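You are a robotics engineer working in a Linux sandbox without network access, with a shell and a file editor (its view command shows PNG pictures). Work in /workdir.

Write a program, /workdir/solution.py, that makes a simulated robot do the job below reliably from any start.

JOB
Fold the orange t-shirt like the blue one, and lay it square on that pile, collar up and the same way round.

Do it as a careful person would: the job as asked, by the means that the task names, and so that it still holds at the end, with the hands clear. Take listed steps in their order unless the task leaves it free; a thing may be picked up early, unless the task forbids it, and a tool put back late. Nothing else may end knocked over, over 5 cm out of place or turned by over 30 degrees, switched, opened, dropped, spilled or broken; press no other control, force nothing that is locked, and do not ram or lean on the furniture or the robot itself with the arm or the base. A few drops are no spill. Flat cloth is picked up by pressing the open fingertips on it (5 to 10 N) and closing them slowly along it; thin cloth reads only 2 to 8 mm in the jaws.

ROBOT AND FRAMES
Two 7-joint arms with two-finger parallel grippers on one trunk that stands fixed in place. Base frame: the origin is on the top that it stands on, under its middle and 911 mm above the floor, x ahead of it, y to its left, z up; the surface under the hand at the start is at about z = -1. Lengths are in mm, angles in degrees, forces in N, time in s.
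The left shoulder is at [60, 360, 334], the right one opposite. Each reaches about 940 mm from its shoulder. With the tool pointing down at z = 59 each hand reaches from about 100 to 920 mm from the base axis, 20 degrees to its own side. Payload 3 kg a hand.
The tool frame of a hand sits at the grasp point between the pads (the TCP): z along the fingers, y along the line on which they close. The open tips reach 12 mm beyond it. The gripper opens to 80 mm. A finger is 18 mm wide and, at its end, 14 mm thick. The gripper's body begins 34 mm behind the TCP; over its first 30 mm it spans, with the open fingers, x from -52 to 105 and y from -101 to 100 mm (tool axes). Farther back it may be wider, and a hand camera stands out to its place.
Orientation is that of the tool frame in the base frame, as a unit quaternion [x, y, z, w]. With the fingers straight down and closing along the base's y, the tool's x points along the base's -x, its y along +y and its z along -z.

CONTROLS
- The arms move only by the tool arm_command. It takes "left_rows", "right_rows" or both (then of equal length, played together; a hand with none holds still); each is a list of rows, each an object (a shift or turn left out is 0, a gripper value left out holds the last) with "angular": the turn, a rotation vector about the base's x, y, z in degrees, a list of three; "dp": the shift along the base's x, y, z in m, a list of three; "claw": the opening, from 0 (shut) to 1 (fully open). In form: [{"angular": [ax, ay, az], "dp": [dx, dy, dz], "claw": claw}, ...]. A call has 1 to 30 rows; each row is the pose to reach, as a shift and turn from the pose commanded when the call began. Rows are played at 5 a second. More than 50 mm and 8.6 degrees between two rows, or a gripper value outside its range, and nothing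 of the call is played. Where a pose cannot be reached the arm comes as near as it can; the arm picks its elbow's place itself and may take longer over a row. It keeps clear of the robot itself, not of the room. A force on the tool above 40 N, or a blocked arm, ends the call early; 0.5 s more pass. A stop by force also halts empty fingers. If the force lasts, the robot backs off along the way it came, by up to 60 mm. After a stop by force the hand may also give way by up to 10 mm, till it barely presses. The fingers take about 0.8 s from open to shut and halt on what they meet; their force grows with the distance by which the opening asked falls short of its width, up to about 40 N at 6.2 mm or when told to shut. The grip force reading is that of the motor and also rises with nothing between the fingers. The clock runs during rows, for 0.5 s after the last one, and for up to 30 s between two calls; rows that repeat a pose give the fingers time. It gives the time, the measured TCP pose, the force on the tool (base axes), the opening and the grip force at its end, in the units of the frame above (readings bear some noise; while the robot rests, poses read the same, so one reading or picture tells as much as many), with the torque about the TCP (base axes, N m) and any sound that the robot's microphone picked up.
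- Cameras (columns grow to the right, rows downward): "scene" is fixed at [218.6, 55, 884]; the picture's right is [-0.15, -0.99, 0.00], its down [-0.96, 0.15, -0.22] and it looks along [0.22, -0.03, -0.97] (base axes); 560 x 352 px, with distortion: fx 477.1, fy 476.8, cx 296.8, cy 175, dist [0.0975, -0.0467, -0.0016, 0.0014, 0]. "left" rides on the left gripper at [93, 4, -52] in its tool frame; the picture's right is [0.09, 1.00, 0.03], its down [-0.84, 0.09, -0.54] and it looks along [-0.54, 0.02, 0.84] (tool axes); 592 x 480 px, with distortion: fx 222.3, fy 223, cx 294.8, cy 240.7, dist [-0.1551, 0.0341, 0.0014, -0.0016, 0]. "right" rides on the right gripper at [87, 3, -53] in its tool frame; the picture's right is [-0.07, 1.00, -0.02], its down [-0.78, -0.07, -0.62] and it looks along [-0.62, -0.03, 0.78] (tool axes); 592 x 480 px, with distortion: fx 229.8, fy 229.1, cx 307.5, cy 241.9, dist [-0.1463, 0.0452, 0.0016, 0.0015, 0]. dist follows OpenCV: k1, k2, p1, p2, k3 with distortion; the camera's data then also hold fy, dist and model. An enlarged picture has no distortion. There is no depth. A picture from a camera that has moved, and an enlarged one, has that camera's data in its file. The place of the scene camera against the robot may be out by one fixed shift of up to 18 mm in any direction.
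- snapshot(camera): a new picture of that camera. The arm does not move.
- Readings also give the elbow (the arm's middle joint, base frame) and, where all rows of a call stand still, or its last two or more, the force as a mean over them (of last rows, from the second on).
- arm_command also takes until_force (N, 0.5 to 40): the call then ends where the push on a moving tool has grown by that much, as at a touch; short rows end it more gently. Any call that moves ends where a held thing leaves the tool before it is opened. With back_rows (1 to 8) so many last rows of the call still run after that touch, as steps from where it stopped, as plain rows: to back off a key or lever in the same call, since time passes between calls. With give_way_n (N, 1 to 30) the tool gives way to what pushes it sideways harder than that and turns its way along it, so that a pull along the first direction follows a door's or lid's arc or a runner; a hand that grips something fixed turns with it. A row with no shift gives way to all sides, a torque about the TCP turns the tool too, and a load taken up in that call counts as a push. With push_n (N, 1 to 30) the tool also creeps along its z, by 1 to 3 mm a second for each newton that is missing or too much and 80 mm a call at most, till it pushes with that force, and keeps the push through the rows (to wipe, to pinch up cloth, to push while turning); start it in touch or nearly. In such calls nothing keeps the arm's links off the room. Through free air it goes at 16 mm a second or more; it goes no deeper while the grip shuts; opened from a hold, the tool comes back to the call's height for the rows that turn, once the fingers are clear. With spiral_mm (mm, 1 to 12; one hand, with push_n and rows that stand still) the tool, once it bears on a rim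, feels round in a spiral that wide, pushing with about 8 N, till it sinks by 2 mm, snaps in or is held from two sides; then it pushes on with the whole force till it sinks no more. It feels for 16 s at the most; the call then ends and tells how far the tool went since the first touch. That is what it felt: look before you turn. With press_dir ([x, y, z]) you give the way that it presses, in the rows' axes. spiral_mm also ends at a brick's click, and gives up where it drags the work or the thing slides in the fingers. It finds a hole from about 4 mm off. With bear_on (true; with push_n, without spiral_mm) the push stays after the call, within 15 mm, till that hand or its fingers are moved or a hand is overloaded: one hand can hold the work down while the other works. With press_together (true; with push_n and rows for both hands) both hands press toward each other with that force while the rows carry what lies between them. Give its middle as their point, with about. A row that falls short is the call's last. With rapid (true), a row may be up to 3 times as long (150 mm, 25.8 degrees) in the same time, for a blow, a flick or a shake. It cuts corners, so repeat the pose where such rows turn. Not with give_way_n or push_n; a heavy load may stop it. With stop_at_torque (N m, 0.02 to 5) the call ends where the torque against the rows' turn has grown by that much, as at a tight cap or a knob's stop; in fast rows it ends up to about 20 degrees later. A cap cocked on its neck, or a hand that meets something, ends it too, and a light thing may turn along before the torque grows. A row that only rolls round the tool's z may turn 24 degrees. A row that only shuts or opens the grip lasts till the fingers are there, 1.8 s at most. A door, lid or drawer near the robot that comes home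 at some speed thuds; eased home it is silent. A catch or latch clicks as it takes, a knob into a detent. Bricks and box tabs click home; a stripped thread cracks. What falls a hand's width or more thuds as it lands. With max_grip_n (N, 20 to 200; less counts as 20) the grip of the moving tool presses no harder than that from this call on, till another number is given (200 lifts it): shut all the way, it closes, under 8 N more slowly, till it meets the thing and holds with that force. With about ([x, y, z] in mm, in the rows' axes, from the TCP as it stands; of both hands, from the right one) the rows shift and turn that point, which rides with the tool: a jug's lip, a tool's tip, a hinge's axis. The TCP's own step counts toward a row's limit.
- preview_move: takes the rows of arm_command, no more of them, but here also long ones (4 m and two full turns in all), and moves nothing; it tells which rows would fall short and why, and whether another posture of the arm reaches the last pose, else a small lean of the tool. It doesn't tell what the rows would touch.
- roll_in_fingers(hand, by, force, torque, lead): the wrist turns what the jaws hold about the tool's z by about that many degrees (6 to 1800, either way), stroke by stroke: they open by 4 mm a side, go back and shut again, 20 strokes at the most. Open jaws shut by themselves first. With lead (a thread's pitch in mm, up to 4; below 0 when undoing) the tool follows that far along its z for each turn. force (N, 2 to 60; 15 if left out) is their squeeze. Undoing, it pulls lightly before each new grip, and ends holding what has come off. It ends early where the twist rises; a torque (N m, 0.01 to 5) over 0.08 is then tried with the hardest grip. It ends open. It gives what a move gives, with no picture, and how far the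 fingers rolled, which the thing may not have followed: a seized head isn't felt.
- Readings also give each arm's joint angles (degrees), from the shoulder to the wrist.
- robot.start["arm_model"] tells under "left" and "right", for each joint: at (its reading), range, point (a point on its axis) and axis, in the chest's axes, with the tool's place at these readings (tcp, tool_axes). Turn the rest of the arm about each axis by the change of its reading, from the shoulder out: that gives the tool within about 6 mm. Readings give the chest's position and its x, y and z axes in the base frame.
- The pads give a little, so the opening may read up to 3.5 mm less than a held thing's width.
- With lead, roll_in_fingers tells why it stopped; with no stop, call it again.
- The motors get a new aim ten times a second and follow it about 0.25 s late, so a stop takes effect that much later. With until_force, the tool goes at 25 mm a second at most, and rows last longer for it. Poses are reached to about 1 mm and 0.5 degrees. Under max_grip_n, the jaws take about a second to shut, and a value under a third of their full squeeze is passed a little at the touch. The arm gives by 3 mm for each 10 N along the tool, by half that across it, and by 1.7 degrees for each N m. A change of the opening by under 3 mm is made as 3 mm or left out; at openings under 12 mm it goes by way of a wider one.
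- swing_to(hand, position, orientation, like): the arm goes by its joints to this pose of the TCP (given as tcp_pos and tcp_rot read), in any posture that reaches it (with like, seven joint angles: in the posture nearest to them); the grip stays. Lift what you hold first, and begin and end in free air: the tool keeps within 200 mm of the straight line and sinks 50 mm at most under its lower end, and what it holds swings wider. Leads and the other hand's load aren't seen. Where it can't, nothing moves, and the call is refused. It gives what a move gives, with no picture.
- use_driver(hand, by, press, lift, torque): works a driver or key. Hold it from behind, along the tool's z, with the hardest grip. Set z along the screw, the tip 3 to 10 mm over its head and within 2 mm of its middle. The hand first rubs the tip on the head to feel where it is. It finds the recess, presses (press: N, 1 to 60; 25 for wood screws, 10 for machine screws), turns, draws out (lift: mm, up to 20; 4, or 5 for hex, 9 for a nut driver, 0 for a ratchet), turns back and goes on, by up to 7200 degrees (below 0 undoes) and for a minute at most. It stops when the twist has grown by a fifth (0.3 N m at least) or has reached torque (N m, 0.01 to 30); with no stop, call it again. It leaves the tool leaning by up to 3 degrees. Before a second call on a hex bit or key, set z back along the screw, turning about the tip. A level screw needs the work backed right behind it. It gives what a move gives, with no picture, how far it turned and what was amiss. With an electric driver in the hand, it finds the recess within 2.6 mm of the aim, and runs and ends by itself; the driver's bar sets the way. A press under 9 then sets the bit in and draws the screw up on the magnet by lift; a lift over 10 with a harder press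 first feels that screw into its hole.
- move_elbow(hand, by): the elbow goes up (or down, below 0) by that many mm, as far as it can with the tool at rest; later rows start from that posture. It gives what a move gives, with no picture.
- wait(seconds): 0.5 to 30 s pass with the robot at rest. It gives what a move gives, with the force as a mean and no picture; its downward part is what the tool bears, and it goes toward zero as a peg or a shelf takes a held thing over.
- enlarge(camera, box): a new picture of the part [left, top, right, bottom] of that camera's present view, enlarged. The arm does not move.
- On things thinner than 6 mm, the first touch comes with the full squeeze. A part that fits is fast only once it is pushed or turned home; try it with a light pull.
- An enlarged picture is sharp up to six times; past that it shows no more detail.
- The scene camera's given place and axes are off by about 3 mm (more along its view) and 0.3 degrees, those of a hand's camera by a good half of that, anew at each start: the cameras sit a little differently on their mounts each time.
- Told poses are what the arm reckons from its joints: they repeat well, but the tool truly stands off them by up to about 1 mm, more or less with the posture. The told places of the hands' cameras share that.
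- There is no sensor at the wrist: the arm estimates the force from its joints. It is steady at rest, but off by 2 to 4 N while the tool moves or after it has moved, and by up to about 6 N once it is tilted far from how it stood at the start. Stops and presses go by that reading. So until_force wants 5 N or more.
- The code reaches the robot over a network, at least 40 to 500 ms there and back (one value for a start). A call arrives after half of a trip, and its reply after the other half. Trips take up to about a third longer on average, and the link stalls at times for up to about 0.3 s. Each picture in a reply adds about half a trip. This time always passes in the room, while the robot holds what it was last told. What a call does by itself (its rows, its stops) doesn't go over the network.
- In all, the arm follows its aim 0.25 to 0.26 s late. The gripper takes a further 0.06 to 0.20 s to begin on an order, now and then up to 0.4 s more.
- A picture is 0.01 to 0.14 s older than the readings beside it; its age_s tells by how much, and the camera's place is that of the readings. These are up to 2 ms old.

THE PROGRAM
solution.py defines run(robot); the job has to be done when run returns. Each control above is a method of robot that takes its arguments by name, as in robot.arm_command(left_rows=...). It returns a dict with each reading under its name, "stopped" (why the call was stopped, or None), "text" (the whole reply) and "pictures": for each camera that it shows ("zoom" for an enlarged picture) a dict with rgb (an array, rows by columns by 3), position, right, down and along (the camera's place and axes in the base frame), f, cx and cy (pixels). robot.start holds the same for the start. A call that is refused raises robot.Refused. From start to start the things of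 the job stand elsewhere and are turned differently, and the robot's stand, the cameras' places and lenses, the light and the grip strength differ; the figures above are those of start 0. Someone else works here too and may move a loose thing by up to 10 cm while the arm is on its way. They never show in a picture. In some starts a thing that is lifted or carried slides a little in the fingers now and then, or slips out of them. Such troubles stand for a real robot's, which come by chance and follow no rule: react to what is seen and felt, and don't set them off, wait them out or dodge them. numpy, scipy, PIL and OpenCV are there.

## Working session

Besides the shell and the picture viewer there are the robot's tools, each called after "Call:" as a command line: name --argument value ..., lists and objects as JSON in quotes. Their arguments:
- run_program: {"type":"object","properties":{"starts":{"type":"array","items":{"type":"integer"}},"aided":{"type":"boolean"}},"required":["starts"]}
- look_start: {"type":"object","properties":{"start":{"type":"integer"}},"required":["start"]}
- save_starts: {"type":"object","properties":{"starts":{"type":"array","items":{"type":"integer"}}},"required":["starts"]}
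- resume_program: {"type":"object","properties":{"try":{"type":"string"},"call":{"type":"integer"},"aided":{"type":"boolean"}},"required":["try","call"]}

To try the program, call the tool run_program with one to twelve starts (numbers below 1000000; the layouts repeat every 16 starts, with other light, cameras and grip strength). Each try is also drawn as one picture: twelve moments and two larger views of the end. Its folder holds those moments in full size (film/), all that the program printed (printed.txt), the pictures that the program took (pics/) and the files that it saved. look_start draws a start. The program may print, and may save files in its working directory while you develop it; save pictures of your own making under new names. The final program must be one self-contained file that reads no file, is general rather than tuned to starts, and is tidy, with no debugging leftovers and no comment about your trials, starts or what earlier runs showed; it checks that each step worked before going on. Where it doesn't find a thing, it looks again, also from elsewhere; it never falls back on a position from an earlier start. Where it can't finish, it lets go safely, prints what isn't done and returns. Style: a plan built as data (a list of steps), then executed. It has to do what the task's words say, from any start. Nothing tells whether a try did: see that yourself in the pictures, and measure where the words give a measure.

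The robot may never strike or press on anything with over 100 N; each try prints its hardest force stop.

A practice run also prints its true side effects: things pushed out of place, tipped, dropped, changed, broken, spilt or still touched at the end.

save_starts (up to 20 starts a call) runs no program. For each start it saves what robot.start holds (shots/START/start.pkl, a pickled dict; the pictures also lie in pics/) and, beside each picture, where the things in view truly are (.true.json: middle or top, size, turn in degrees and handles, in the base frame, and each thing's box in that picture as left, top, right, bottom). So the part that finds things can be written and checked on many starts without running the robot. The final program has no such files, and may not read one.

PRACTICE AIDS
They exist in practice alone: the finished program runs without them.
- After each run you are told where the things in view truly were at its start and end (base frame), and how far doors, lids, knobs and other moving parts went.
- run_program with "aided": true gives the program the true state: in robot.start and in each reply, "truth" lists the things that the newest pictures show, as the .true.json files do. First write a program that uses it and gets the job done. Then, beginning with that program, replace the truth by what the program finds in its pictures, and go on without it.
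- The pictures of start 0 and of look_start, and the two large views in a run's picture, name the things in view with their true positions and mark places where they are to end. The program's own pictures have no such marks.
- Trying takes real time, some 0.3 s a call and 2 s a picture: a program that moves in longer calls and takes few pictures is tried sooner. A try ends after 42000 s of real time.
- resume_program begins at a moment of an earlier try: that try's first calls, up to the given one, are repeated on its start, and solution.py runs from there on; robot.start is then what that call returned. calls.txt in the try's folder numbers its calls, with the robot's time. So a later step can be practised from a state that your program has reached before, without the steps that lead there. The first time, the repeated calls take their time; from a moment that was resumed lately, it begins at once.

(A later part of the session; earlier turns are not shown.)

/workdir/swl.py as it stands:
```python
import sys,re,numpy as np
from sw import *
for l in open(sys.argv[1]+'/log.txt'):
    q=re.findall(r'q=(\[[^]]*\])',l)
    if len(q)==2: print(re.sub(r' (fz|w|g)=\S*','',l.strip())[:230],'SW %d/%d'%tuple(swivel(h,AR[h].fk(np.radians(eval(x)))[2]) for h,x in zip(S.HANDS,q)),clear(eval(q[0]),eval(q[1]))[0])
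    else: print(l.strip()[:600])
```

View /workdir/m1.png

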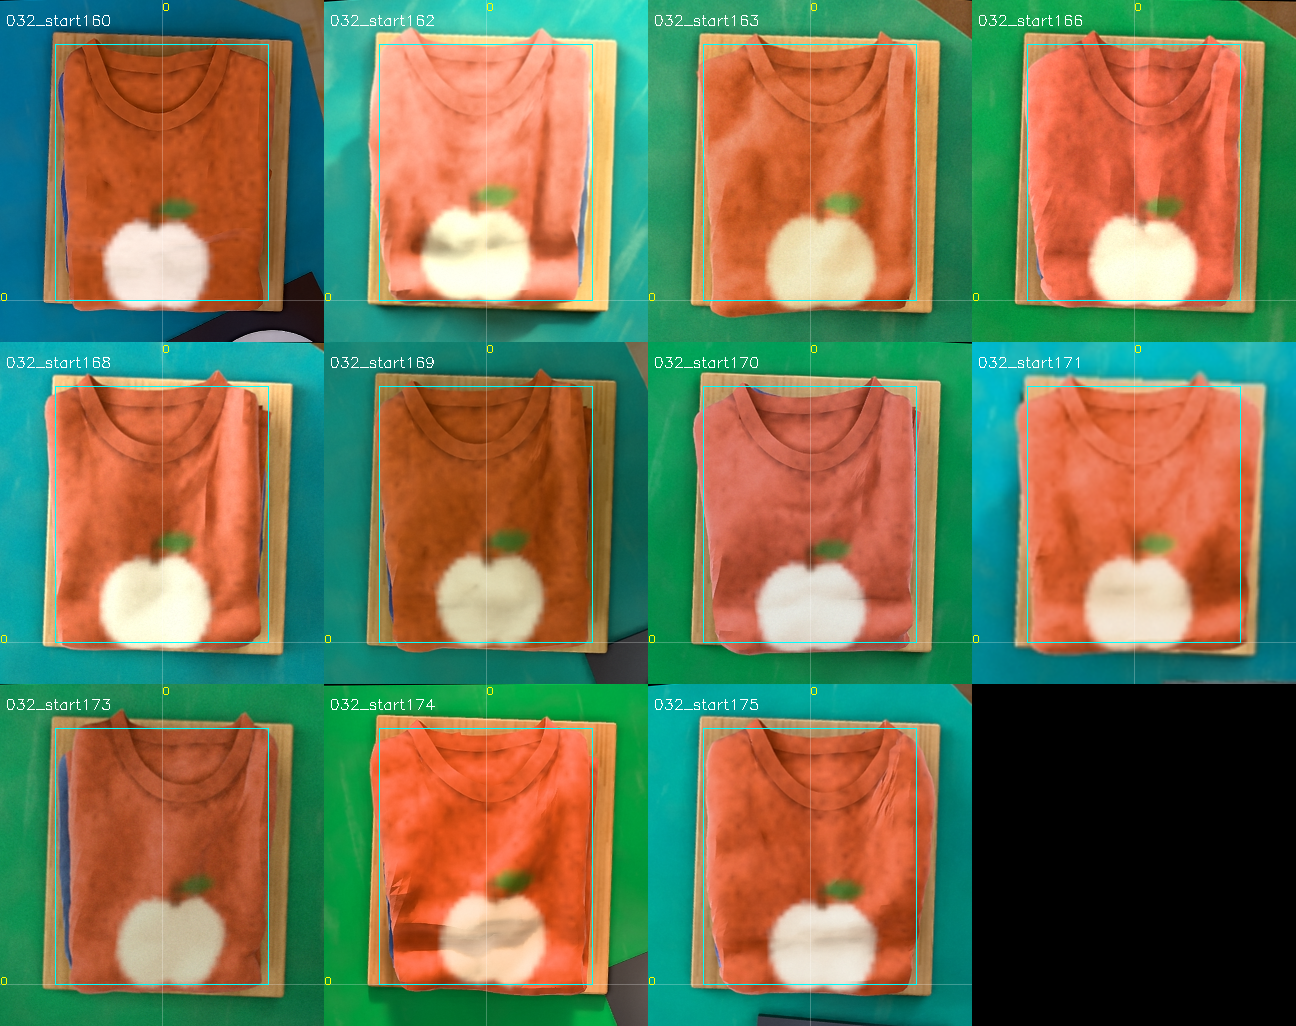

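```bash
cd /workdir && cat src/c_arms.py && cat src/d_job.py
```

```text
# ---------------------------------------------------------------------- arms

@dataclass(frozen=True)
class Pose:
    position: np.ndarray
    rotation: Rotation

    def towards(self, other, share):
        swing = (other.rotation * self.rotation.inv()).as_rotvec()
        return Pose(self.position + share * (other.position - self.position),
                    Rotation.from_rotvec(share * swing) * self.rotation)

    def shifted(self, shift):
        return Pose(self.position + shift, self.rotation)

    def leaned(self, axis, degrees):
        return Pose(self.position, turn(axis, degrees) * self.rotation)


class Arms:
    """Both arms, moved along paths of poses in the base frame."""

    ROWS_PER_SECOND = 5
    ROWS_PER_CALL = 30
    TURN_SPEED = 40
    WRIST_RANGE = (235, 700)    # from the shoulder, with the elbow clear of its stops
    LEANS = sorted(range(-38, 39), key=abs)
    NEAR_ENOUGH = 12
    VIEW_HEIGHTS = (360, 660)

    def __init__(self, robot):
        self.robot = robot
        self.state = robot.start
        self.mount = {hand: self.camera_mount(hand) for hand in HANDS}

    def pose(self, hand):
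        return Pose(np.array(self.state[f"{hand}_tcp_pos"], float),
                    Rotation.from_quat(self.state[f"{hand}_tcp_rot"]))

    def opening(self, hand):
        return self.state[f"{hand}_grip_width"]

    def gap(self, hand, pose):
        return np.linalg.norm(self.pose(hand).position - pose.position)

    def lowest(self):
        return min(self.pose(hand).position[2] for hand in HANDS)

    def picture(self, hand):
        return self.robot.snapshot(camera=hand)["pictures"][hand]

    def camera_mount(self, hand):
        """The camera's place on the tool, and the angles between which it sees past the fingers."""
        picture = self.robot.start["pictures"].get(hand) or self.picture(hand)
        tool = self.pose(hand)
        offset = tool.rotation.inv().apply(picture["position"] - tool.position)
        top = tool.rotation.inv().apply(rays(picture, [picture["cx"], 8])[0])
        return offset, np.degrees([np.arctan2(-top[0], top[2]),
                                   np.arctan2(offset[0] - TIP, TIP - offset[2])])

    def viewing(self, hand, frame, radius):
        """The pose in which the hand's camera sees this far round the frame's origin."""
        offset, angles = self.mount[hand]
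        height = np.clip(radius / np.tan(np.radians(np.ptp(angles) / 2)), *self.VIEW_HEIGHTS)
        rotation = turn(UP, frame.yaw) * turn([0, 1, 0], angles.mean()) * FINGERS_DOWN
        return Pose(frame.at(0, 0, height) - rotation.apply(offset), rotation)

    def strain(self, hand, pose):
        """How far this pose would put the wrist outside its easy range."""
        model = self.robot.start["arm_model"][hand]
        shoulder = np.add(self.state["chest position"], model["point"][0])
        wrist = np.array(model["tool_axes"]) @ np.subtract(model["point"][4], model["tcp"])
        way = pose.rotation.inv().apply(shoulder - pose.position)
        distance = np.hypot(np.hypot(*way[:2]) - np.hypot(*wrist[:2]), way[2] - wrist[2])
        return max(self.WRIST_RANGE[0] - distance, distance - self.WRIST_RANGE[1], 0)

    def eased(self, ways, axis):
        """The ways with each pose leaned about the axis, no more than its arm needs to reach it."""
        return {hand: [min((pose.leaned(axis, lean) for lean in self.LEANS), key=partial(self.strain, hand))
                       for pose in way] for hand, way in ways.items()}

    def rows(self, paths, openings=None):
        rows = {}
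        for hand, path in paths.items():
            start = self.pose(hand)
            rows[f"{hand}_rows"] = [
                {"dp": ((pose.position - start.position) / 1000).tolist(),
                 "angular": (pose.rotation * start.rotation.inv()).as_rotvec(degrees=True).tolist(),
                 **({} if openings is None else {"claw": float(openings[i]) / FULL_OPENING})}
                for i, pose in enumerate(path)]
        return rows

    def command(self, paths, openings=None, **options):
        """Play one call, and check that nothing but a touch that was asked for cut it short."""
        try:
            self.state = self.robot.arm_command(**self.rows(paths, openings), **options)
        except self.robot.Refused as refusal:
            raise Trouble(f"the robot refused a move ({refusal})") from refusal
        stopped = self.state["stopped"]
        if stopped and "until_force" not in options:
            raise Trouble(stopped)
        for hand, path in paths.items():
            gap = self.gap(hand, path[-1])
            if gap > self.NEAR_ENOUGH and not options:
                raise OutOfReach(f"the {hand} hand ended {gap:.0f} mm short of its place")

    def sampled(self, ways, speed):
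        """Rows through the hands' waypoints, in step, with a gentle start and end."""
        ways = {hand: [self.pose(hand), *way] for hand, way in ways.items()}
        legs = np.max([[max(np.linalg.norm(b.position - a.position) / speed,
                            np.degrees((b.rotation * a.rotation.inv()).magnitude()) / self.TURN_SPEED,
                            1e-6) for a, b in zip(way, way[1:])] for way in ways.values()], axis=0)
        count = int(np.ceil(legs.sum() * self.ROWS_PER_SECOND)) + 2
        pace = np.minimum(np.arange(1, count + 1), np.arange(count, 0, -1)).clip(max=3)
        places = np.interp(pace.cumsum() / pace.sum() * legs.sum(),
                           np.r_[0, legs.cumsum()], np.arange(len(legs) + 1))
        index = np.minimum(places.astype(int), len(legs) - 1)
        return {hand: [way[i].towards(way[i + 1], place - i) for i, place in zip(index, places)]
                for hand, way in ways.items()}

    def glide(self, ways, speed=230, opening=None, dodges=2, **options):
        """Move through waypoints.  Arms that are in each other's way spread their elbows and go on."""
        paths = self.sampled(ways, speed)
        leader = next(iter(paths))
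        for first in range(0, len(paths[leader]), self.ROWS_PER_CALL):
            part = {hand: path[first:first + self.ROWS_PER_CALL] for hand, path in paths.items()}
            try:
                if self.command(part, None if opening is None else [opening] * len(part[leader]), **options):
                    return
            except OutOfReach:
                if not dodges or "other arm" not in self.state["text"]:
                    raise
                self.spread_elbows()
                done = first + np.argmin([self.gap(leader, pose) for pose in part[leader]])
                self.glide({hand: path[done:] for hand, path in paths.items()},
                           speed, opening, dodges - 1, **options)
                return

    def spread_elbows(self):
        for hand in reversed(HANDS):
            with suppress(self.robot.Refused):
                self.state = self.robot.move_elbow(hand=hand, by=-55)

    def shift(self, by, speed=120, hands=HANDS, **options):
        self.glide({hand: [self.pose(hand).shifted(by)] for hand in hands}, speed, **options)

    def work_fingers(self, openings, hands=HANDS, **options):
        self.command({hand: [self.pose(hand)] * len(openings) for hand in hands}, openings, **options)

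    def rub_fingers(self, start, end, hands):
        """Move the fingers from one opening to another while their tips press down."""
        self.work_fingers([start] * 5 + list(np.linspace(start, end, 6)), hands, push_n=8.5)

    def pinch(self, opening, thickness, hands=HANDS):
        """Pinch up the cloth under the hands.  A pinch that is too thin is smoothed out again."""
        self.shift(-35 * UP, 25, hands, until_force=6)
        self.rub_fingers(opening, 0, hands)
        if min(self.opening(hand) for hand in hands) < thickness:
            self.rub_fingers(0, opening, hands)
            raise Trouble("a hand caught too little cloth")

    def swing_back(self, hand, state):
        """Return to the pose and the posture of an earlier reading."""
        with suppress(self.robot.Refused):
            self.state = self.robot.swing_to(
                hand=hand, position=list(state[f"{hand}_tcp_pos"]),
                orientation=list(state[f"{hand}_tcp_rot"]), like=list(state[f"{hand}_joint angles"]))


# ----------------------------------------------------------------------- job

ONE_FOLD = 1.5          # the jaws read at least this with cloth in them
ALL_LAYERS = 6          # and this with the folded-under sides as well
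CAUGHT = 0.8            # N m on the wrist from a sleeve that is levered at and holds fast
MOVED = 22              # a thing that lies this far from where it was seen has been moved
BULGE = 14              # a side that stands out farther is nudged in
TOLERANCE = 25          # between the packet and the pile, in size and at each edge
BENCH = {"left": Frame([460, 190, 0], 0), "right": Frame([400, -230, 0], 0)}
SEARCH_VIEWS = [(0, 0), (70, 0), (-50, 60), (30, -110), (120, 90), (0, 200), (0, -200)]
CLOSE_VIEWS = [(0, 0), (30, -70), (-30, 70), (-60, -20), (60, 30)]
STEREO_VIEWS = [(0, 95), (0, -75), (45, 130), (-45, -20), (-50, 60), (50, -110)]


class Job:
    """The steps of the job, and what has been found out on the way."""

    def __init__(self, robot):
        self.arms = Arms(robot)
        self.table = 0.0
        self.pile = None
        self.shirt = None       # as it lies spread
        self.strip = None       # with its sides folded under
        self.bed = None         # where the strip is to lie
        self.sleeve_touches = False
        self.thickness = ALL_LAYERS

    # Looking

    def look(self, places, views=CLOSE_VIEWS, count=1):
        """Go from view to view over these places, until each thing was seen so many times."""
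        arms, seen = self.arms, {thing: [] for thing in places}
        for u, v in views:
            with suppress(OutOfReach):
                arms.glide({thing.hand: [arms.viewing(thing.hand, place.moved(u, v), thing.radius)]
                            for thing, place in places.items()}, opening=FULL_OPENING)
            for thing, place in places.items():
                if len(seen[thing]) < count:
                    seen[thing] += thing.sightings(arms.picture(thing.hand), place.origin[2])
            missing = [thing.name for thing in places if len(seen[thing]) < count]
            if not missing:
                return seen
        raise Trouble(f"could not make out {' and '.join(missing)}")

    def search(self):
        """Find both shirts roughly, from high over the bench."""
        found = {SHIRT: [], PILE: []}
        for u, v in SEARCH_VIEWS:
            with suppress(OutOfReach):
                self.arms.glide({hand: [self.arms.viewing(hand, BENCH[hand].moved(u, v), 360)]
                                 for hand in HANDS}, opening=FULL_OPENING)
            for picture in [self.arms.picture(hand) for hand in HANDS]:
                for thing, z in ((SHIRT, self.table), (PILE, self.table + 35)):
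                    found[thing] += thing.sightings(picture, z)
            missing = [thing.name for thing in found if not found[thing]]
            if not missing:
                self.shirt, self.pile = found[SHIRT][0].shape, found[PILE][-1].shape
                return
        raise Trouble(f"no view shows {' and '.join(missing)}")

    def measure(self):
        """Two views of each shirt give its height, and with that its true size and place."""
        seen = self.look({SHIRT: self.shirt.centre.moved(v=30), PILE: self.pile.centre}, STEREO_VIEWS, 2)
        shapes = {}
        for thing, (first, second) in seen.items():
            z, gap = height_between(first.patch, second.patch)
            shapes[thing] = thing.recognise(second.patch, z)
            if gap > 8 or not shapes[thing]:
                raise Trouble(f"two views of {thing.name} disagree")
        self.shirt, self.pile = shapes[SHIRT], shapes[PILE]
        self.table = self.shirt.frame.origin[2] - 4
        self.sleeve_touches = any(tip_touches(self.shirt, view.patch.picture) for view in seen[SHIRT])

    def whereabouts(self, shape, thing):
        """The shape as the hands see it now: itself, unless it has been moved."""
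        now = relocated(shape, [self.arms.picture(hand) for hand in HANDS], thing.colour)
        if not now:
            raise Trouble(f"{thing.name} is no longer in sight")
        return now if displacement(shape, now) > MOVED else shape

    def confirm(self, shape, thing):
        if self.whereabouts(shape, thing) is not shape:
            raise Trouble(f"{thing.name} has been moved")

    def on_table(self, frame):
        return Frame([*frame.origin[:2], self.table], frame.yaw)

    def carry(self, ways, speed):
        """Glide with the cloth, and make sure that the hands still have it."""
        self.arms.glide(ways, speed)
        for hand in ways:
            if self.arms.opening(hand) < ONE_FOLD:
                raise Trouble(f"the cloth slipped out of the {hand} hand")

    # Freeing the sleeve

    def at_sleeve(self, points):
        """The left hand's way through (v, z, lean) at the sleeve's tip, with its back outwards."""
        tip = self.on_table(self.shirt.left_tip)
        upright = turn(UP, tip.yaw + 90) * FINGERS_DOWN
        return {"left": [Pose(tip.at(-10, v, z), upright).leaned(tip.u, lean) for v, z, lean in points]}

    def free_sleeve(self):
        """A sleeve that lies against something may be caught on it and drag it along.

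        The hand levers the tip away, while its back keeps the other thing in place.
        """
        if not self.sleeve_touches:
            return
        arms, before = self.arms, self.arms.state
        arms.glide(self.at_sleeve([(-45, 170, 20)]), opening=HALF_OPENING)
        arms.glide(self.at_sleeve([(-45, 32, 20)]), speed=70)
        arms.pinch(HALF_OPENING, ONE_FOLD, ["left"])
        self.carry(self.at_sleeve([(-53, 22, 5), (-70, 22, -10)]), speed=40)
        for v, lean in ((-85, -20), (-103, -30), (-125, -40)):
            self.carry(self.at_sleeve([(v, 22, lean)]), speed=40)
            if abs(self.shirt.frame.u @ arms.state["left_torque"]) < CAUGHT:
                break
        else:
            raise Trouble("it is still caught")
        self.carry(self.at_sleeve([(-65, 22, 10)]), speed=60)
        arms.work_fingers([HALF_OPENING], ["left"])
        arms.glide(self.at_sleeve([(-80, 200, 10)]))
        arms.swing_back("left", before)
        self.measure()

    # Folding the sides

    @property
    def half_width(self):
        """Of the strip.  Its folds spread while it hangs, so it starts narrower than the pile."""
        return self.pile.width() / 2 - 5

    @property
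    def pinch_line(self):
        """v of the pinch for the right fold, which rolls outwards when it is put down."""
        return 6 - self.half_width

    def lengthwise(self, frame, points, stretch=0, slant=0):
        """Ways through (v, z, lean): the left hand at the shoulder, the right one at the hem."""
        frame = self.on_table(frame)
        along = {"left": self.shirt.ends(self.pinch_line)[1] - 18 + stretch, "right": 15 - stretch}
        upright = turn(UP, frame.yaw) * FINGERS_DOWN
        ways = {hand: [Pose(frame.at(along[hand], v, z + SIDE[hand] * slant), upright).leaned(frame.u, lean)
                       for v, z, lean in points] for hand in HANDS}
        return self.arms.eased(ways, frame.u)

    def pinch_side(self):
        frame, line = self.shirt.frame, self.pinch_line
        self.arms.glide(self.lengthwise(frame, [(line, 170, 0)]), opening=HALF_OPENING)
        self.confirm(self.shirt, SHIRT)
        self.arms.glide(self.lengthwise(frame, [(line, 32, 0)]))
        self.arms.pinch(HALF_OPENING, ONE_FOLD)
        self.table = np.mean([self.arms.pose(hand).position[2] for hand in HANDS]) - TIP - 3

    def choose_bed(self):
        """A place within the shirt's own footprint, off the pile and in the right arm's reach."""
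        frame = self.shirt.frame
        least = max(frame.local(self.pile.outline)[:, 1].max() + 205, -70)
        hem, collar = max(min(110 - frame.origin[1], 20), least), max(10, least)
        return frame.moved(v=hem, yaw=np.degrees((collar - hem) / self.shirt.length))

    def fold_sides(self):
        """Trail the left side down, turn back over it, and lay the front on the right side."""
        self.bed = self.choose_bed()
        edge, line = self.half_width, self.pinch_line
        front = edge - line - 3
        body = self.shirt.width(0.05, 0.5) / 2 - line - 6
        sleeve = self.shirt.span / 2 - line - 6
        legs = [(self.shirt.frame, 170, [(line, 40, 0), (line, 190, 0)]),
                (self.bed, 170, [(edge - 280, sleeve + 30, 0)]),
                (self.bed, 110, [(edge - 250, sleeve, 0), (edge - 110, body + 10, 0),
                                 (edge + 5, body - 40, 0), (edge - 5, front + 11, 0)]),
                (self.bed, 90, [(edge - 40, front - 6, 0), (edge - 73, 90, -6),
                                (edge - front + 12, 28, -12)])]
        for frame, speed, points in legs:
            self.carry(self.lengthwise(frame, points, stretch=4, slant=2.5), speed)
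        arms = self.arms
        arms.work_fingers([30])
        arms.shift(100 * UP)
        aside = {"left": 120 * self.bed.v, "right": 50 * self.bed.u - 80 * self.bed.v}
        arms.glide({hand: [arms.pose(hand).shifted(aside[hand] + 150 * UP)] for hand in HANDS})

    def measure_strip(self):
        place = self.on_table(self.bed).moved(u=self.shirt.length / 2, z=8)
        seen = self.look({STRIP: place, PILE: self.pile.centre.moved(v=-30)})
        strip, self.pile = seen[STRIP][0].shape, seen[PILE][0].shape
        if abs(wrap(strip.frame.yaw - self.bed.yaw)) > 90:
            strip = strip.reversed().squared(0.15, 0.8)
        if abs(strip.width() - 2 * self.half_width) > 40 or abs(strip.length - self.shirt.length) > 40:
            raise Trouble(f"the t-shirt lies badly folded, {strip.width():.0f} by {strip.length:.0f} mm")
        self.strip = strip

    # Folding in half

    @property
    def crease(self):
        return self.on_table(self.strip.centre).moved(u=3)

    @property
    def hold(self):
        """How far to either side of its middle the hands hold the strip."""
        return self.strip.width(0.4, 0.6) / 2 - 16

    @property
    def hanging(self):
        """How far the halves hang below the hands."""
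        return self.strip.length / 2 - 23

    @property
    def pile_top(self):
        return self.pile.frame.moved(z=5)

    @staticmethod
    def crosswise(frame, across, points):
        """Ways through (u, z, lean): one hand so far to each side, with its camera outwards.

        The left hand leans away from the right one, which keeps the wrists apart.
        """
        upright = {"left": turn(frame.u, -20) * turn(UP, frame.yaw - 90) * FINGERS_DOWN,
                   "right": turn(UP, frame.yaw + 90) * FINGERS_DOWN}
        return {hand: [Pose(frame.at(u, SIDE[hand] * across, z), upright[hand]).leaned(frame.v, lean)
                       for u, z, lean in points] for hand in HANDS}

    def abreast(self, frame, across, points):
        """Like crosswise through (u, z), with each hand leaning as its arm needs."""
        return self.arms.eased(self.crosswise(frame, across, [(u, z, 0) for u, z in points]), frame.v)

    def pinch_middle(self):
        self.arms.glide(self.abreast(self.crease, self.hold + 48, [(0, 220)]))
        self.confirm(self.strip, STRIP)
        self.arms.glide(self.crosswise(self.crease.moved(v=2), self.hold - 2, [(0, 70, 0), (0, 30, 0)]))
        thickness, self.thickness = self.thickness, ONE_FOLD     # a second pinch settles for less
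        self.arms.pinch(FULL_OPENING, thickness)

    def bring_to_pile(self):
        self.carry(self.abreast(self.crease, self.hold, [(0, 60), (0, self.hanging + 90)]), speed=110)
        for _ in range(3):
            over = [(self.pile.length + 45, self.hanging + 50)]
            self.carry(self.abreast(self.pile_top, self.hold, over), speed=150)
            before, self.pile = self.pile, self.whereabouts(self.pile, PILE)
            if self.pile is before:
                return
        raise Trouble("the pile does not stay in one place")

    def release_point(self):
        """(u, z, lean) from which the fold falls on the pile's near edge.

        Close to the robot the hands have to lean, and then stay higher to clear the cloth.
        """
        for lean in range(0, 41, 2):
            z = max(35, 22 + 100 * np.sin(np.radians(lean)) - 34 * np.cos(np.radians(lean)))
            point = (23 + 0.3 * z + 0.45 * lean, z, lean)
            ways = self.crosswise(self.pile_top, self.hold, [point])
            if not any(self.arms.strain(hand, ways[hand][0]) for hand in HANDS):
                break
        return point

    def lay(self):
        """Hang the ends over the pile's far edge, and draw the fold to its near edge."""
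        top, far = self.pile_top, self.pile.length
        u, z, lean = self.release_point()
        first = self.abreast(top, self.hold, [(far + 45, self.hanging - 14), (far - 20, self.hanging - 26)])
        last = self.crosswise(top, self.hold, [(110, 125, 0.65 * lean), (u + 18, z + 35, 0.95 * lean),
                                               (u, z, lean)])
        with suppress(OutOfReach):
            self.carry({hand: first[hand] + last[hand] for hand in HANDS}, speed=75)
        short = max(self.arms.gap(hand, last[hand][-1]) for hand in HANDS)
        if short > TOLERANCE:
            raise Trouble(f"the hands ended {short:.0f} mm short of the pile's near edge")

    def release(self):
        self.arms.work_fingers([28])
        self.arms.shift(self.arms.pose("right").rotation.apply([0, 0, -60]))
        self.stand_back()

    def stand_back(self):
        """Park the left hand over its own side of the bench and the right one over the pile."""
        arms, top = self.arms, self.pile_top
        away = 80 * top.u + 100 * UP
        parked = Pose(BENCH["left"].at(0, 30, 320), turn(UP, -45) * FINGERS_DOWN)
        with suppress(OutOfReach):
            arms.glide({"left": [arms.pose("left").shifted(away + 150 * top.v), parked],
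                        "right": [arms.pose("right").shifted(away), self.over_pile(150, 0, 170)]},
                       opening=FULL_OPENING)

    # Tidying the packet

    def over_pile(self, u, v, z):
        """The right hand's pose at this place, leaning as its arm needs."""
        top = self.pile_top
        upright = Pose(top.at(u, v, z), turn(UP, top.yaw) * FINGERS_DOWN)
        return self.arms.eased({"right": [upright]}, top.v)["right"][0]

    def pat(self):
        """Settle the fold with the open fingertips."""
        for v in (22, -22):
            low = self.over_pile(30, v, 20)
            high = low.shifted(8 * self.pile_top.u + 40 * UP)
            with suppress(OutOfReach):
                self.arms.glide({"right": [high]}, opening=FULL_OPENING)
                self.arms.glide({"right": [low]}, speed=25, until_force=6)
                self.arms.glide({"right": [high]}, speed=100)
        self.arms.glide({"right": [self.over_pile(150, 0, 170)]})

    def look_at_packet(self):
        """The packet's shape in the frame of the pile."""
        seen = self.look({PACKET: self.pile.centre.moved(z=20)})
        return Shape(seen[PACKET][0].shape.outline, self.pile.frame)

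    def square_up(self):
        """Nudge bulging sides in between both hands, farther each time that they spring back."""
        top = self.pile_top
        for depth in (8, 20, 28):
            packet = self.look_at_packet()
            along = packet.stations(0.1, 0.9)
            sides = np.abs(packet.sides(along))
            widest = sides.max(1)
            excess = [*(widest - np.median(sides, axis=1)), *(widest - self.pile.span / 2),
                      widest.sum() - self.pile.span]
            if max(excess) <= BULGE:
                return
            u = np.clip(along[sides.max(0).argmax()], 0.6 * self.pile.length, 0.78 * self.pile.length)
            outside = widest.max() + 30
            inside = max(packet.width() / 2 - depth, self.pile.width() / 2 - 18)
            self.arms.glide(self.abreast(top, outside, [(u + 30, 130)]), opening=HALF_OPENING)
            for across, z, speed in ((outside, 14, 120), (inside, 14, 40), (outside, 14, 60), (outside, 70, 120)):
                self.arms.glide(self.abreast(top, across, [(u, z)]), speed)
            self.stand_back()

    def inspect(self):
        low, high = self.look_at_packet().bounds - self.pile.bounds
        off = np.abs([low, high, high - low]).max()
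        if off > TOLERANCE:
            raise Trouble(f"its outline differs from the pile's by {off:.0f} mm")

    def let_go(self):
        """Lower whatever is held, open the hands and take them clear."""
        arms = self.arms
        if any(ONE_FOLD <= arms.opening(hand) < 20 for hand in HANDS):
            with suppress(Trouble):
                arms.shift(min(self.table + 110 - arms.lowest(), 0) * UP, speed=80)
        with suppress(Trouble):
            arms.work_fingers([FULL_OPENING])
        with suppress(Trouble):
            arms.shift(max(self.table + 200 - arms.lowest(), 0) * UP)


# ---------------------------------------------------------------------- plan

@dataclass(frozen=True)
class Step:
    aim: str
    action: Callable
    retry_from: Callable = None     # the step to go back to after trouble, if that can help


PLAN = [
    Step("find the orange t-shirt and the pile", Job.search),
    Step("measure both", Job.measure, retry_from=Job.search),
    Step("free the sleeve from what it touches", Job.free_sleeve, retry_from=Job.search),
    Step("pinch the t-shirt at shoulder and hem", Job.pinch_side, retry_from=Job.search),
    Step("fold its sides under", Job.fold_sides, retry_from=Job.search),
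    Step("check the side folds", Job.measure_strip),
    Step("pinch it across its middle", Job.pinch_middle, retry_from=Job.measure_strip),
    Step("bring it to the pile", Job.bring_to_pile, retry_from=Job.measure_strip),
    Step("lay it on the pile, folded in half", Job.lay),
    Step("let go of it", Job.release),
    Step("pat the fold flat", Job.pat),
    Step("square up its sides", Job.square_up),
    Step("confirm that it lies square on the pile", Job.inspect),
]
RETRIES = 4


def run(robot):
    job = Job(robot)
    actions = [step.action for step in PLAN]
    index = retries = 0
    while index < len(PLAN):
        step = PLAN[index]
        try:
            step.action(job)
            index += 1
        except Trouble as trouble:
            print(f"Could not {step.aim}: {trouble}.")
            job.let_go()
            retries += 1
            if not step.retry_from or retries > RETRIES:
                print("Not done: " + "; ".join(step.aim for step in PLAN[index:]) + ".")
                return
            index = actions.index(step.retry_from)
    print("The orange t-shirt lies folded on the pile.")
```

```bash
cd /workdir && python3 swl.py runs/032_start171 | tail -60; cat runs/032_start171/printed.txt; cat mk.sh mkfinal.sh mkres.sh
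```

```text
#29 t=54.2 L [656 145  31] q=[4, 43, 16, 106, -19, 34, 44] R [265  61  30] q=[40, 26, 19, 140, -29, 16, 73] SW 11/8 160
#30 t=56.2 L [656 145  14] q=[5, 45, 15, 105, -20, 33, 45] R [265  62  15] q=[42, 29, 16, 139, -31, 15, 75] stopped in row 6 (left hand): the force on the tool changed by as much as was asked; the commanded pose now lies on the ro SW 10/8 160
#31 t=64.2 L [657 144  14] q=[5, 45, 15, 105, -20, 33, 44] R [266  62  14] q=[42, 29, 16, 139, -31, 15, 75] SW 10/8 160
@pinch_side moved 4 table -0.7 [5.5, 6.8]
#32 t=66.5 L [658 146 188] q=[1, 26, 20, 107, -12, 49, 39] R [260  59 182] q=[29, 0, 35, 144, 0, 37, 53] SW 8/0 144
#33 t=69.2 L [696  39 358] q=[12, 32, 21, 71, -11, 79, 49] R [305 -76 354] q=[29, -34, 18, 146, 11, 66, 23] SW 11/-12 167
#34 t=73.8 L [618 303 170] q=[-10, 16, 16, 124, -7, 40, 27] R [227 189 164] q=[39, 21, 34, 121, -18, 42, 69] SW 4/11 117
#35 t=77.3 L [659 168  30] q=[-4, 42, 20, 112, -6, 22, 33] R [267  54  25] q=[42, 28, 20, 134, -35, 33, 76] SW 13/9 171
#36 t=83.1 L [658 168  30] q=[-4, 42, 20, 112, -6, 22, 33] R [267  54  25] q=[42, 28, 20, 134, -35, 32, 76] SW 13/9 171
#37 t=85.2 L [658 168 130] q=[-7, 29, 24, 115, -2, 32, 32] R [266  54 125] q=[36, 12, 28, 138, -20, 42, 65] SW 11/5 151
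#38 t=87.4 L [624 283 280] q=[-21, 6, 26, 122, 12, 50, 14] R [336  -9 276] q=[30, -10, 25, 137, -6, 60, 41] SW 2/-4 179
#39 t=89.7 L [520 198 349] q=[-15, -2, 30, 116, 10, 81, 29] R [ 385 -261  325] q=[16, -25, -2, 142, 4, 81, 13] SW -1/1 286
@measure_strip r [-82, -84, -89, -87, -86] l [84, 86, 88, 87, 87] L 446
#42 t=94.6 L [418 280 219] q=[2, -24, 7, 163, 37, 38, -95] R [482  50 219] q=[33, 15, 12, 117, -4, 48, -58] SW -2/3 103
#45 t=99.0 L [431 234  30] q=[-30, 29, 50, 153, 61, -5, -122] R [469 100  30] q=[39, 40, 9, 110, -12, 31, -49] SW 22/5 4
#46 t=100.8 L [432 235  18] q=[-31, 33, 50, 152, 60, -8, -123] R [468 101  17] q=[39, 41, 9, 110, -12, 30, -49] stopped in row 5 (left hand): the force on the tool changed by as much as was asked; the commanded pose now lies on th SW 26/6 4
#47 t=110.3 L [433 234  18] q=[-32, 34, 50, 152, 59, -9, -123] R [469 102  16] q=[39, 42, 9, 110, -13, 29, -49] SW 26/6 7
@pinch_middle moved 4 [8.3, 7.8]
#48 t=114.1 L [429 233 286] q=[-28, -37, 40, 155, 51, 58, -96] R [468  95 285] q=[33, 14, 16, 108, -4, 59, -54] SW -25/3 21
#49 t=118.1 L [ 470 -163  297] q=[-76, -28, 118, 106, 50, 54, -70] R [ 469 -306  296] q=[13, -21, -5, 146, -2, 55, -81] SW -25/2 2
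@bring_to_pile moved 6 [8.3, 7.5]
#52 t=124.8 L [ 288 -165  136] q=[-106, -23, 165, 122, 59, 49, -69] R [ 285 -308  133] q=[16, -13, -7, 166, 4, 56, -83] left hand out of reach, approached as far as the arm can: row 20 (row 20: the arm would meet the other arm; sh SW -5/1 4
#53 t=127.2 L [ 288 -165  136] q=[-106, -23, 165, 122, 59, 49, -69] R [ 285 -308  132] q=[73, -34, -74, 165, -31, 63, -56] SW -5/32 55
#54 t=129.2 L [ 287 -164  136] q=[-63, -43, 116, 120, 82, 73, -77] R [ 285 -308  132] q=[73, -34, -74, 165, -30, 63, -56] SW -37/32 40
#55 t=131.2 L [ 263 -164   93] q=[-66, -46, 121, 120, 87, 74, -79] R [ 264 -308   94] q=[83, -27, -85, 167, -29, 55, -58] SW -38/27 32
@lay [51, 46, 32]
#56 t=132.4 L [ 263 -164   93] q=[-66, -46, 121, 120, 87, 74, -79] R [ 264 -308   94] q=[83, -27, -85, 167, -29, 55, -58] SW -38/27 32
#57 t=134.1 L [ 295 -164  145] q=[-67, -43, 116, 118, 81, 77, -76] R [ 296 -306  144] q=[76, -34, -74, 161, -27, 67, -57] SW -37/32 41
#58 t=138.7 L [460 220 320] q=[-56, -54, 63, 138, 47, 78, -64] R [ 362 -236  218] q=[49, -33, -30, 166, -23, 46, 39] SW -55/16 259
#59 t=140.6 L [460 220 320] q=[-56, -54, 63, 139, 47, 78, -64] R [ 250 -213  108] q=[67, -13, -40, 169, 6, 44, 23] SW -55/8 262
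#60 t=143.6 L [460 220 320] q=[-56, -54, 63, 139, 47, 78, -64] R [ 242 -214   67] q=[74, 0, -41, 169, 24, 37, 11] SW -55/0 274
#61 t=145.3 L [460 220 320] q=[-56, -54, 63, 139, 47, 78, -64] R [ 250 -214  107] q=[70, -13, -44, 169, 5, 45, 24] SW -55/8 266
#62 t=146.7 L [460 220 320] q=[-56, -54, 63, 139, 47, 78, -64] R [ 250 -258  108] q=[64, -14, -47, 169, 0, 51, 20] SW -55/10 293
#63 t=149.6 L [460 220 320] q=[-56, -54, 63, 139, 47, 78, -64] R [ 242 -258   67] q=[70, 0, -48, 169, 17, 42, 7] SW -55/0 304
#64 t=151.3 L [460 220 320] q=[-56, -54, 63, 139, 47, 78, -64] R [ 250 -258  107] q=[66, -14, -49, 169, 0, 50, 20] SW -55/10 293
#65 t=153.3 L [460 220 320] q=[-55, -54, 63, 139, 47, 78, -64] R [ 362 -235  218] q=[50, -33, -32, 166, -24, 46, 39] SW -55/17 260
#66 t=155.1 L [460 220 320] q=[-55, -54, 63, 139, 47, 78, -64] R [ 384 -232  345] q=[58, -30, -35, 139, -8, 84, 31] SW -55/20 215
@packet edges [[-8, -16], [9, 8]] size (232, 204) pile (215, 180) bulge [5, 5]
#68 t=159.3 L [ 406 -100  177] q=[-56, -47, 102, 126, 81, 56, -91] R [ 408 -370  177] q=[59, -40, -69, 161, -52, 49, -55] SW -45/37 148
#69 t=162.0 L [ 377 -100   62] q=[-63, -52, 119, 126, 96, 48, -99] R [ 378 -370   62] q=[78, -54, -103, 161, -89, 52, -36] SW -44/53 161
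#70 t=164.3 L [ 377 -148   62] q=[-67, -53, 123, 118, 91, 45, -92] R [ 377 -323   62] q=[86, -54, -103, 161, -89, 52, -28] SW -42/53 83
#71 t=166.3 L [ 376 -100   62] q=[-66, -49, 122, 126, 94, 45, -100] R [ 378 -371   61] q=[78, -53, -104, 161, -88, 51, -37] SW -40/52 166
#72 t=167.5 L [376 -99  80] q=[-64, -47, 120, 127, 91, 45, -98] R [ 378 -371   65] q=[77, -53, -102, 161, -88, 51, -37] right hand out of reach, approached as far as the arm can: row 2 (row 2: the arm would meet the robot's body;  SW -39/52 168
@FAIL square_up OutOfReach('the left hand ended 38 mm short of its place')
Traceback (most recent call last):
File "solution.py", line 970, in g
try: f(job)
~^^^^^
File "solution.py", line 848, in square_up
self.arms.glide(self.abreast(top, across, [(u, z)]), speed)
~~~~~~~~~~~~~~~^^^^^^^^^^^^^^^^^^^^^^^^^^^^^^^^^^^^^^^^^^^^
File "solution.py", line 479, in glide
if self.command(part, None if opening is None else [opening] * len(part[leader]), **options):
~~~~~~~~~~~~^^^^^^^^^^^^^^^^^^^^^^^^^^^^^^^^^^^^^^^^^^^^^^^^^^^^^^^^^^^^^^^^^^^^^^^^^^^^^
File "solution.py", line 456, in command
raise OutOfReach(f"the {hand} hand ended {gap:.0f} mm short of its place")
<run_path>.OutOfReach: the left hand ended 38 mm short of its place

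#73 t=168.8 L [ 376 -100   79] q=[-64, -47, 120, 127, 91, 45, -98] R [ 378 -371   65] q=[77, -53, -103, 161, -88, 51, -37] SW -39/52 172
#74 t=169.8 L [ 376 -100   87] q=[-63, -46, 118, 127, 90, 45, -97] R [ 378 -371   65] q=[77, -53, -103, 161, -88, 51, -37] right hand out of reach, approached as far as the arm can: row 1 (row 1: the arm would meet the robot's bod SW -39/52 172
Could not square up its sides: the left hand ended 38 mm short of its place.
Not done: square up its sides; confirm that it lies square on the pile.
cat src/a_geom.py src/b_vision.py src/c_arms.py src/d_job.py src/dev.py > solution.py; python3 -c "import solution"
cat src/a_geom.py src/b_vision.py src/c_arms.py src/d_job.py > solution.py; python3 -c "import solution"
# usage: mkres.sh run startid script
python3 - <<P > _emb.py
import pickle
p=pickle.load(open('runs/$1/pile.pkl','rb'))
print('PK=',{k:(v.tolist() if hasattr(v,'tolist') else v) for k,v in p.items() if k!='spic'})
print('ARM=',pickle.load(open('shots/$2/start.pkl','rb'))['arm_model'])
P
cat src/a_geom.py src/b_vision.py src/c_arms.py src/d_job.py ids.py vars.py src/dev.py src/res.py _emb.py $3 > solution.py; python3 -c "import solution"
```

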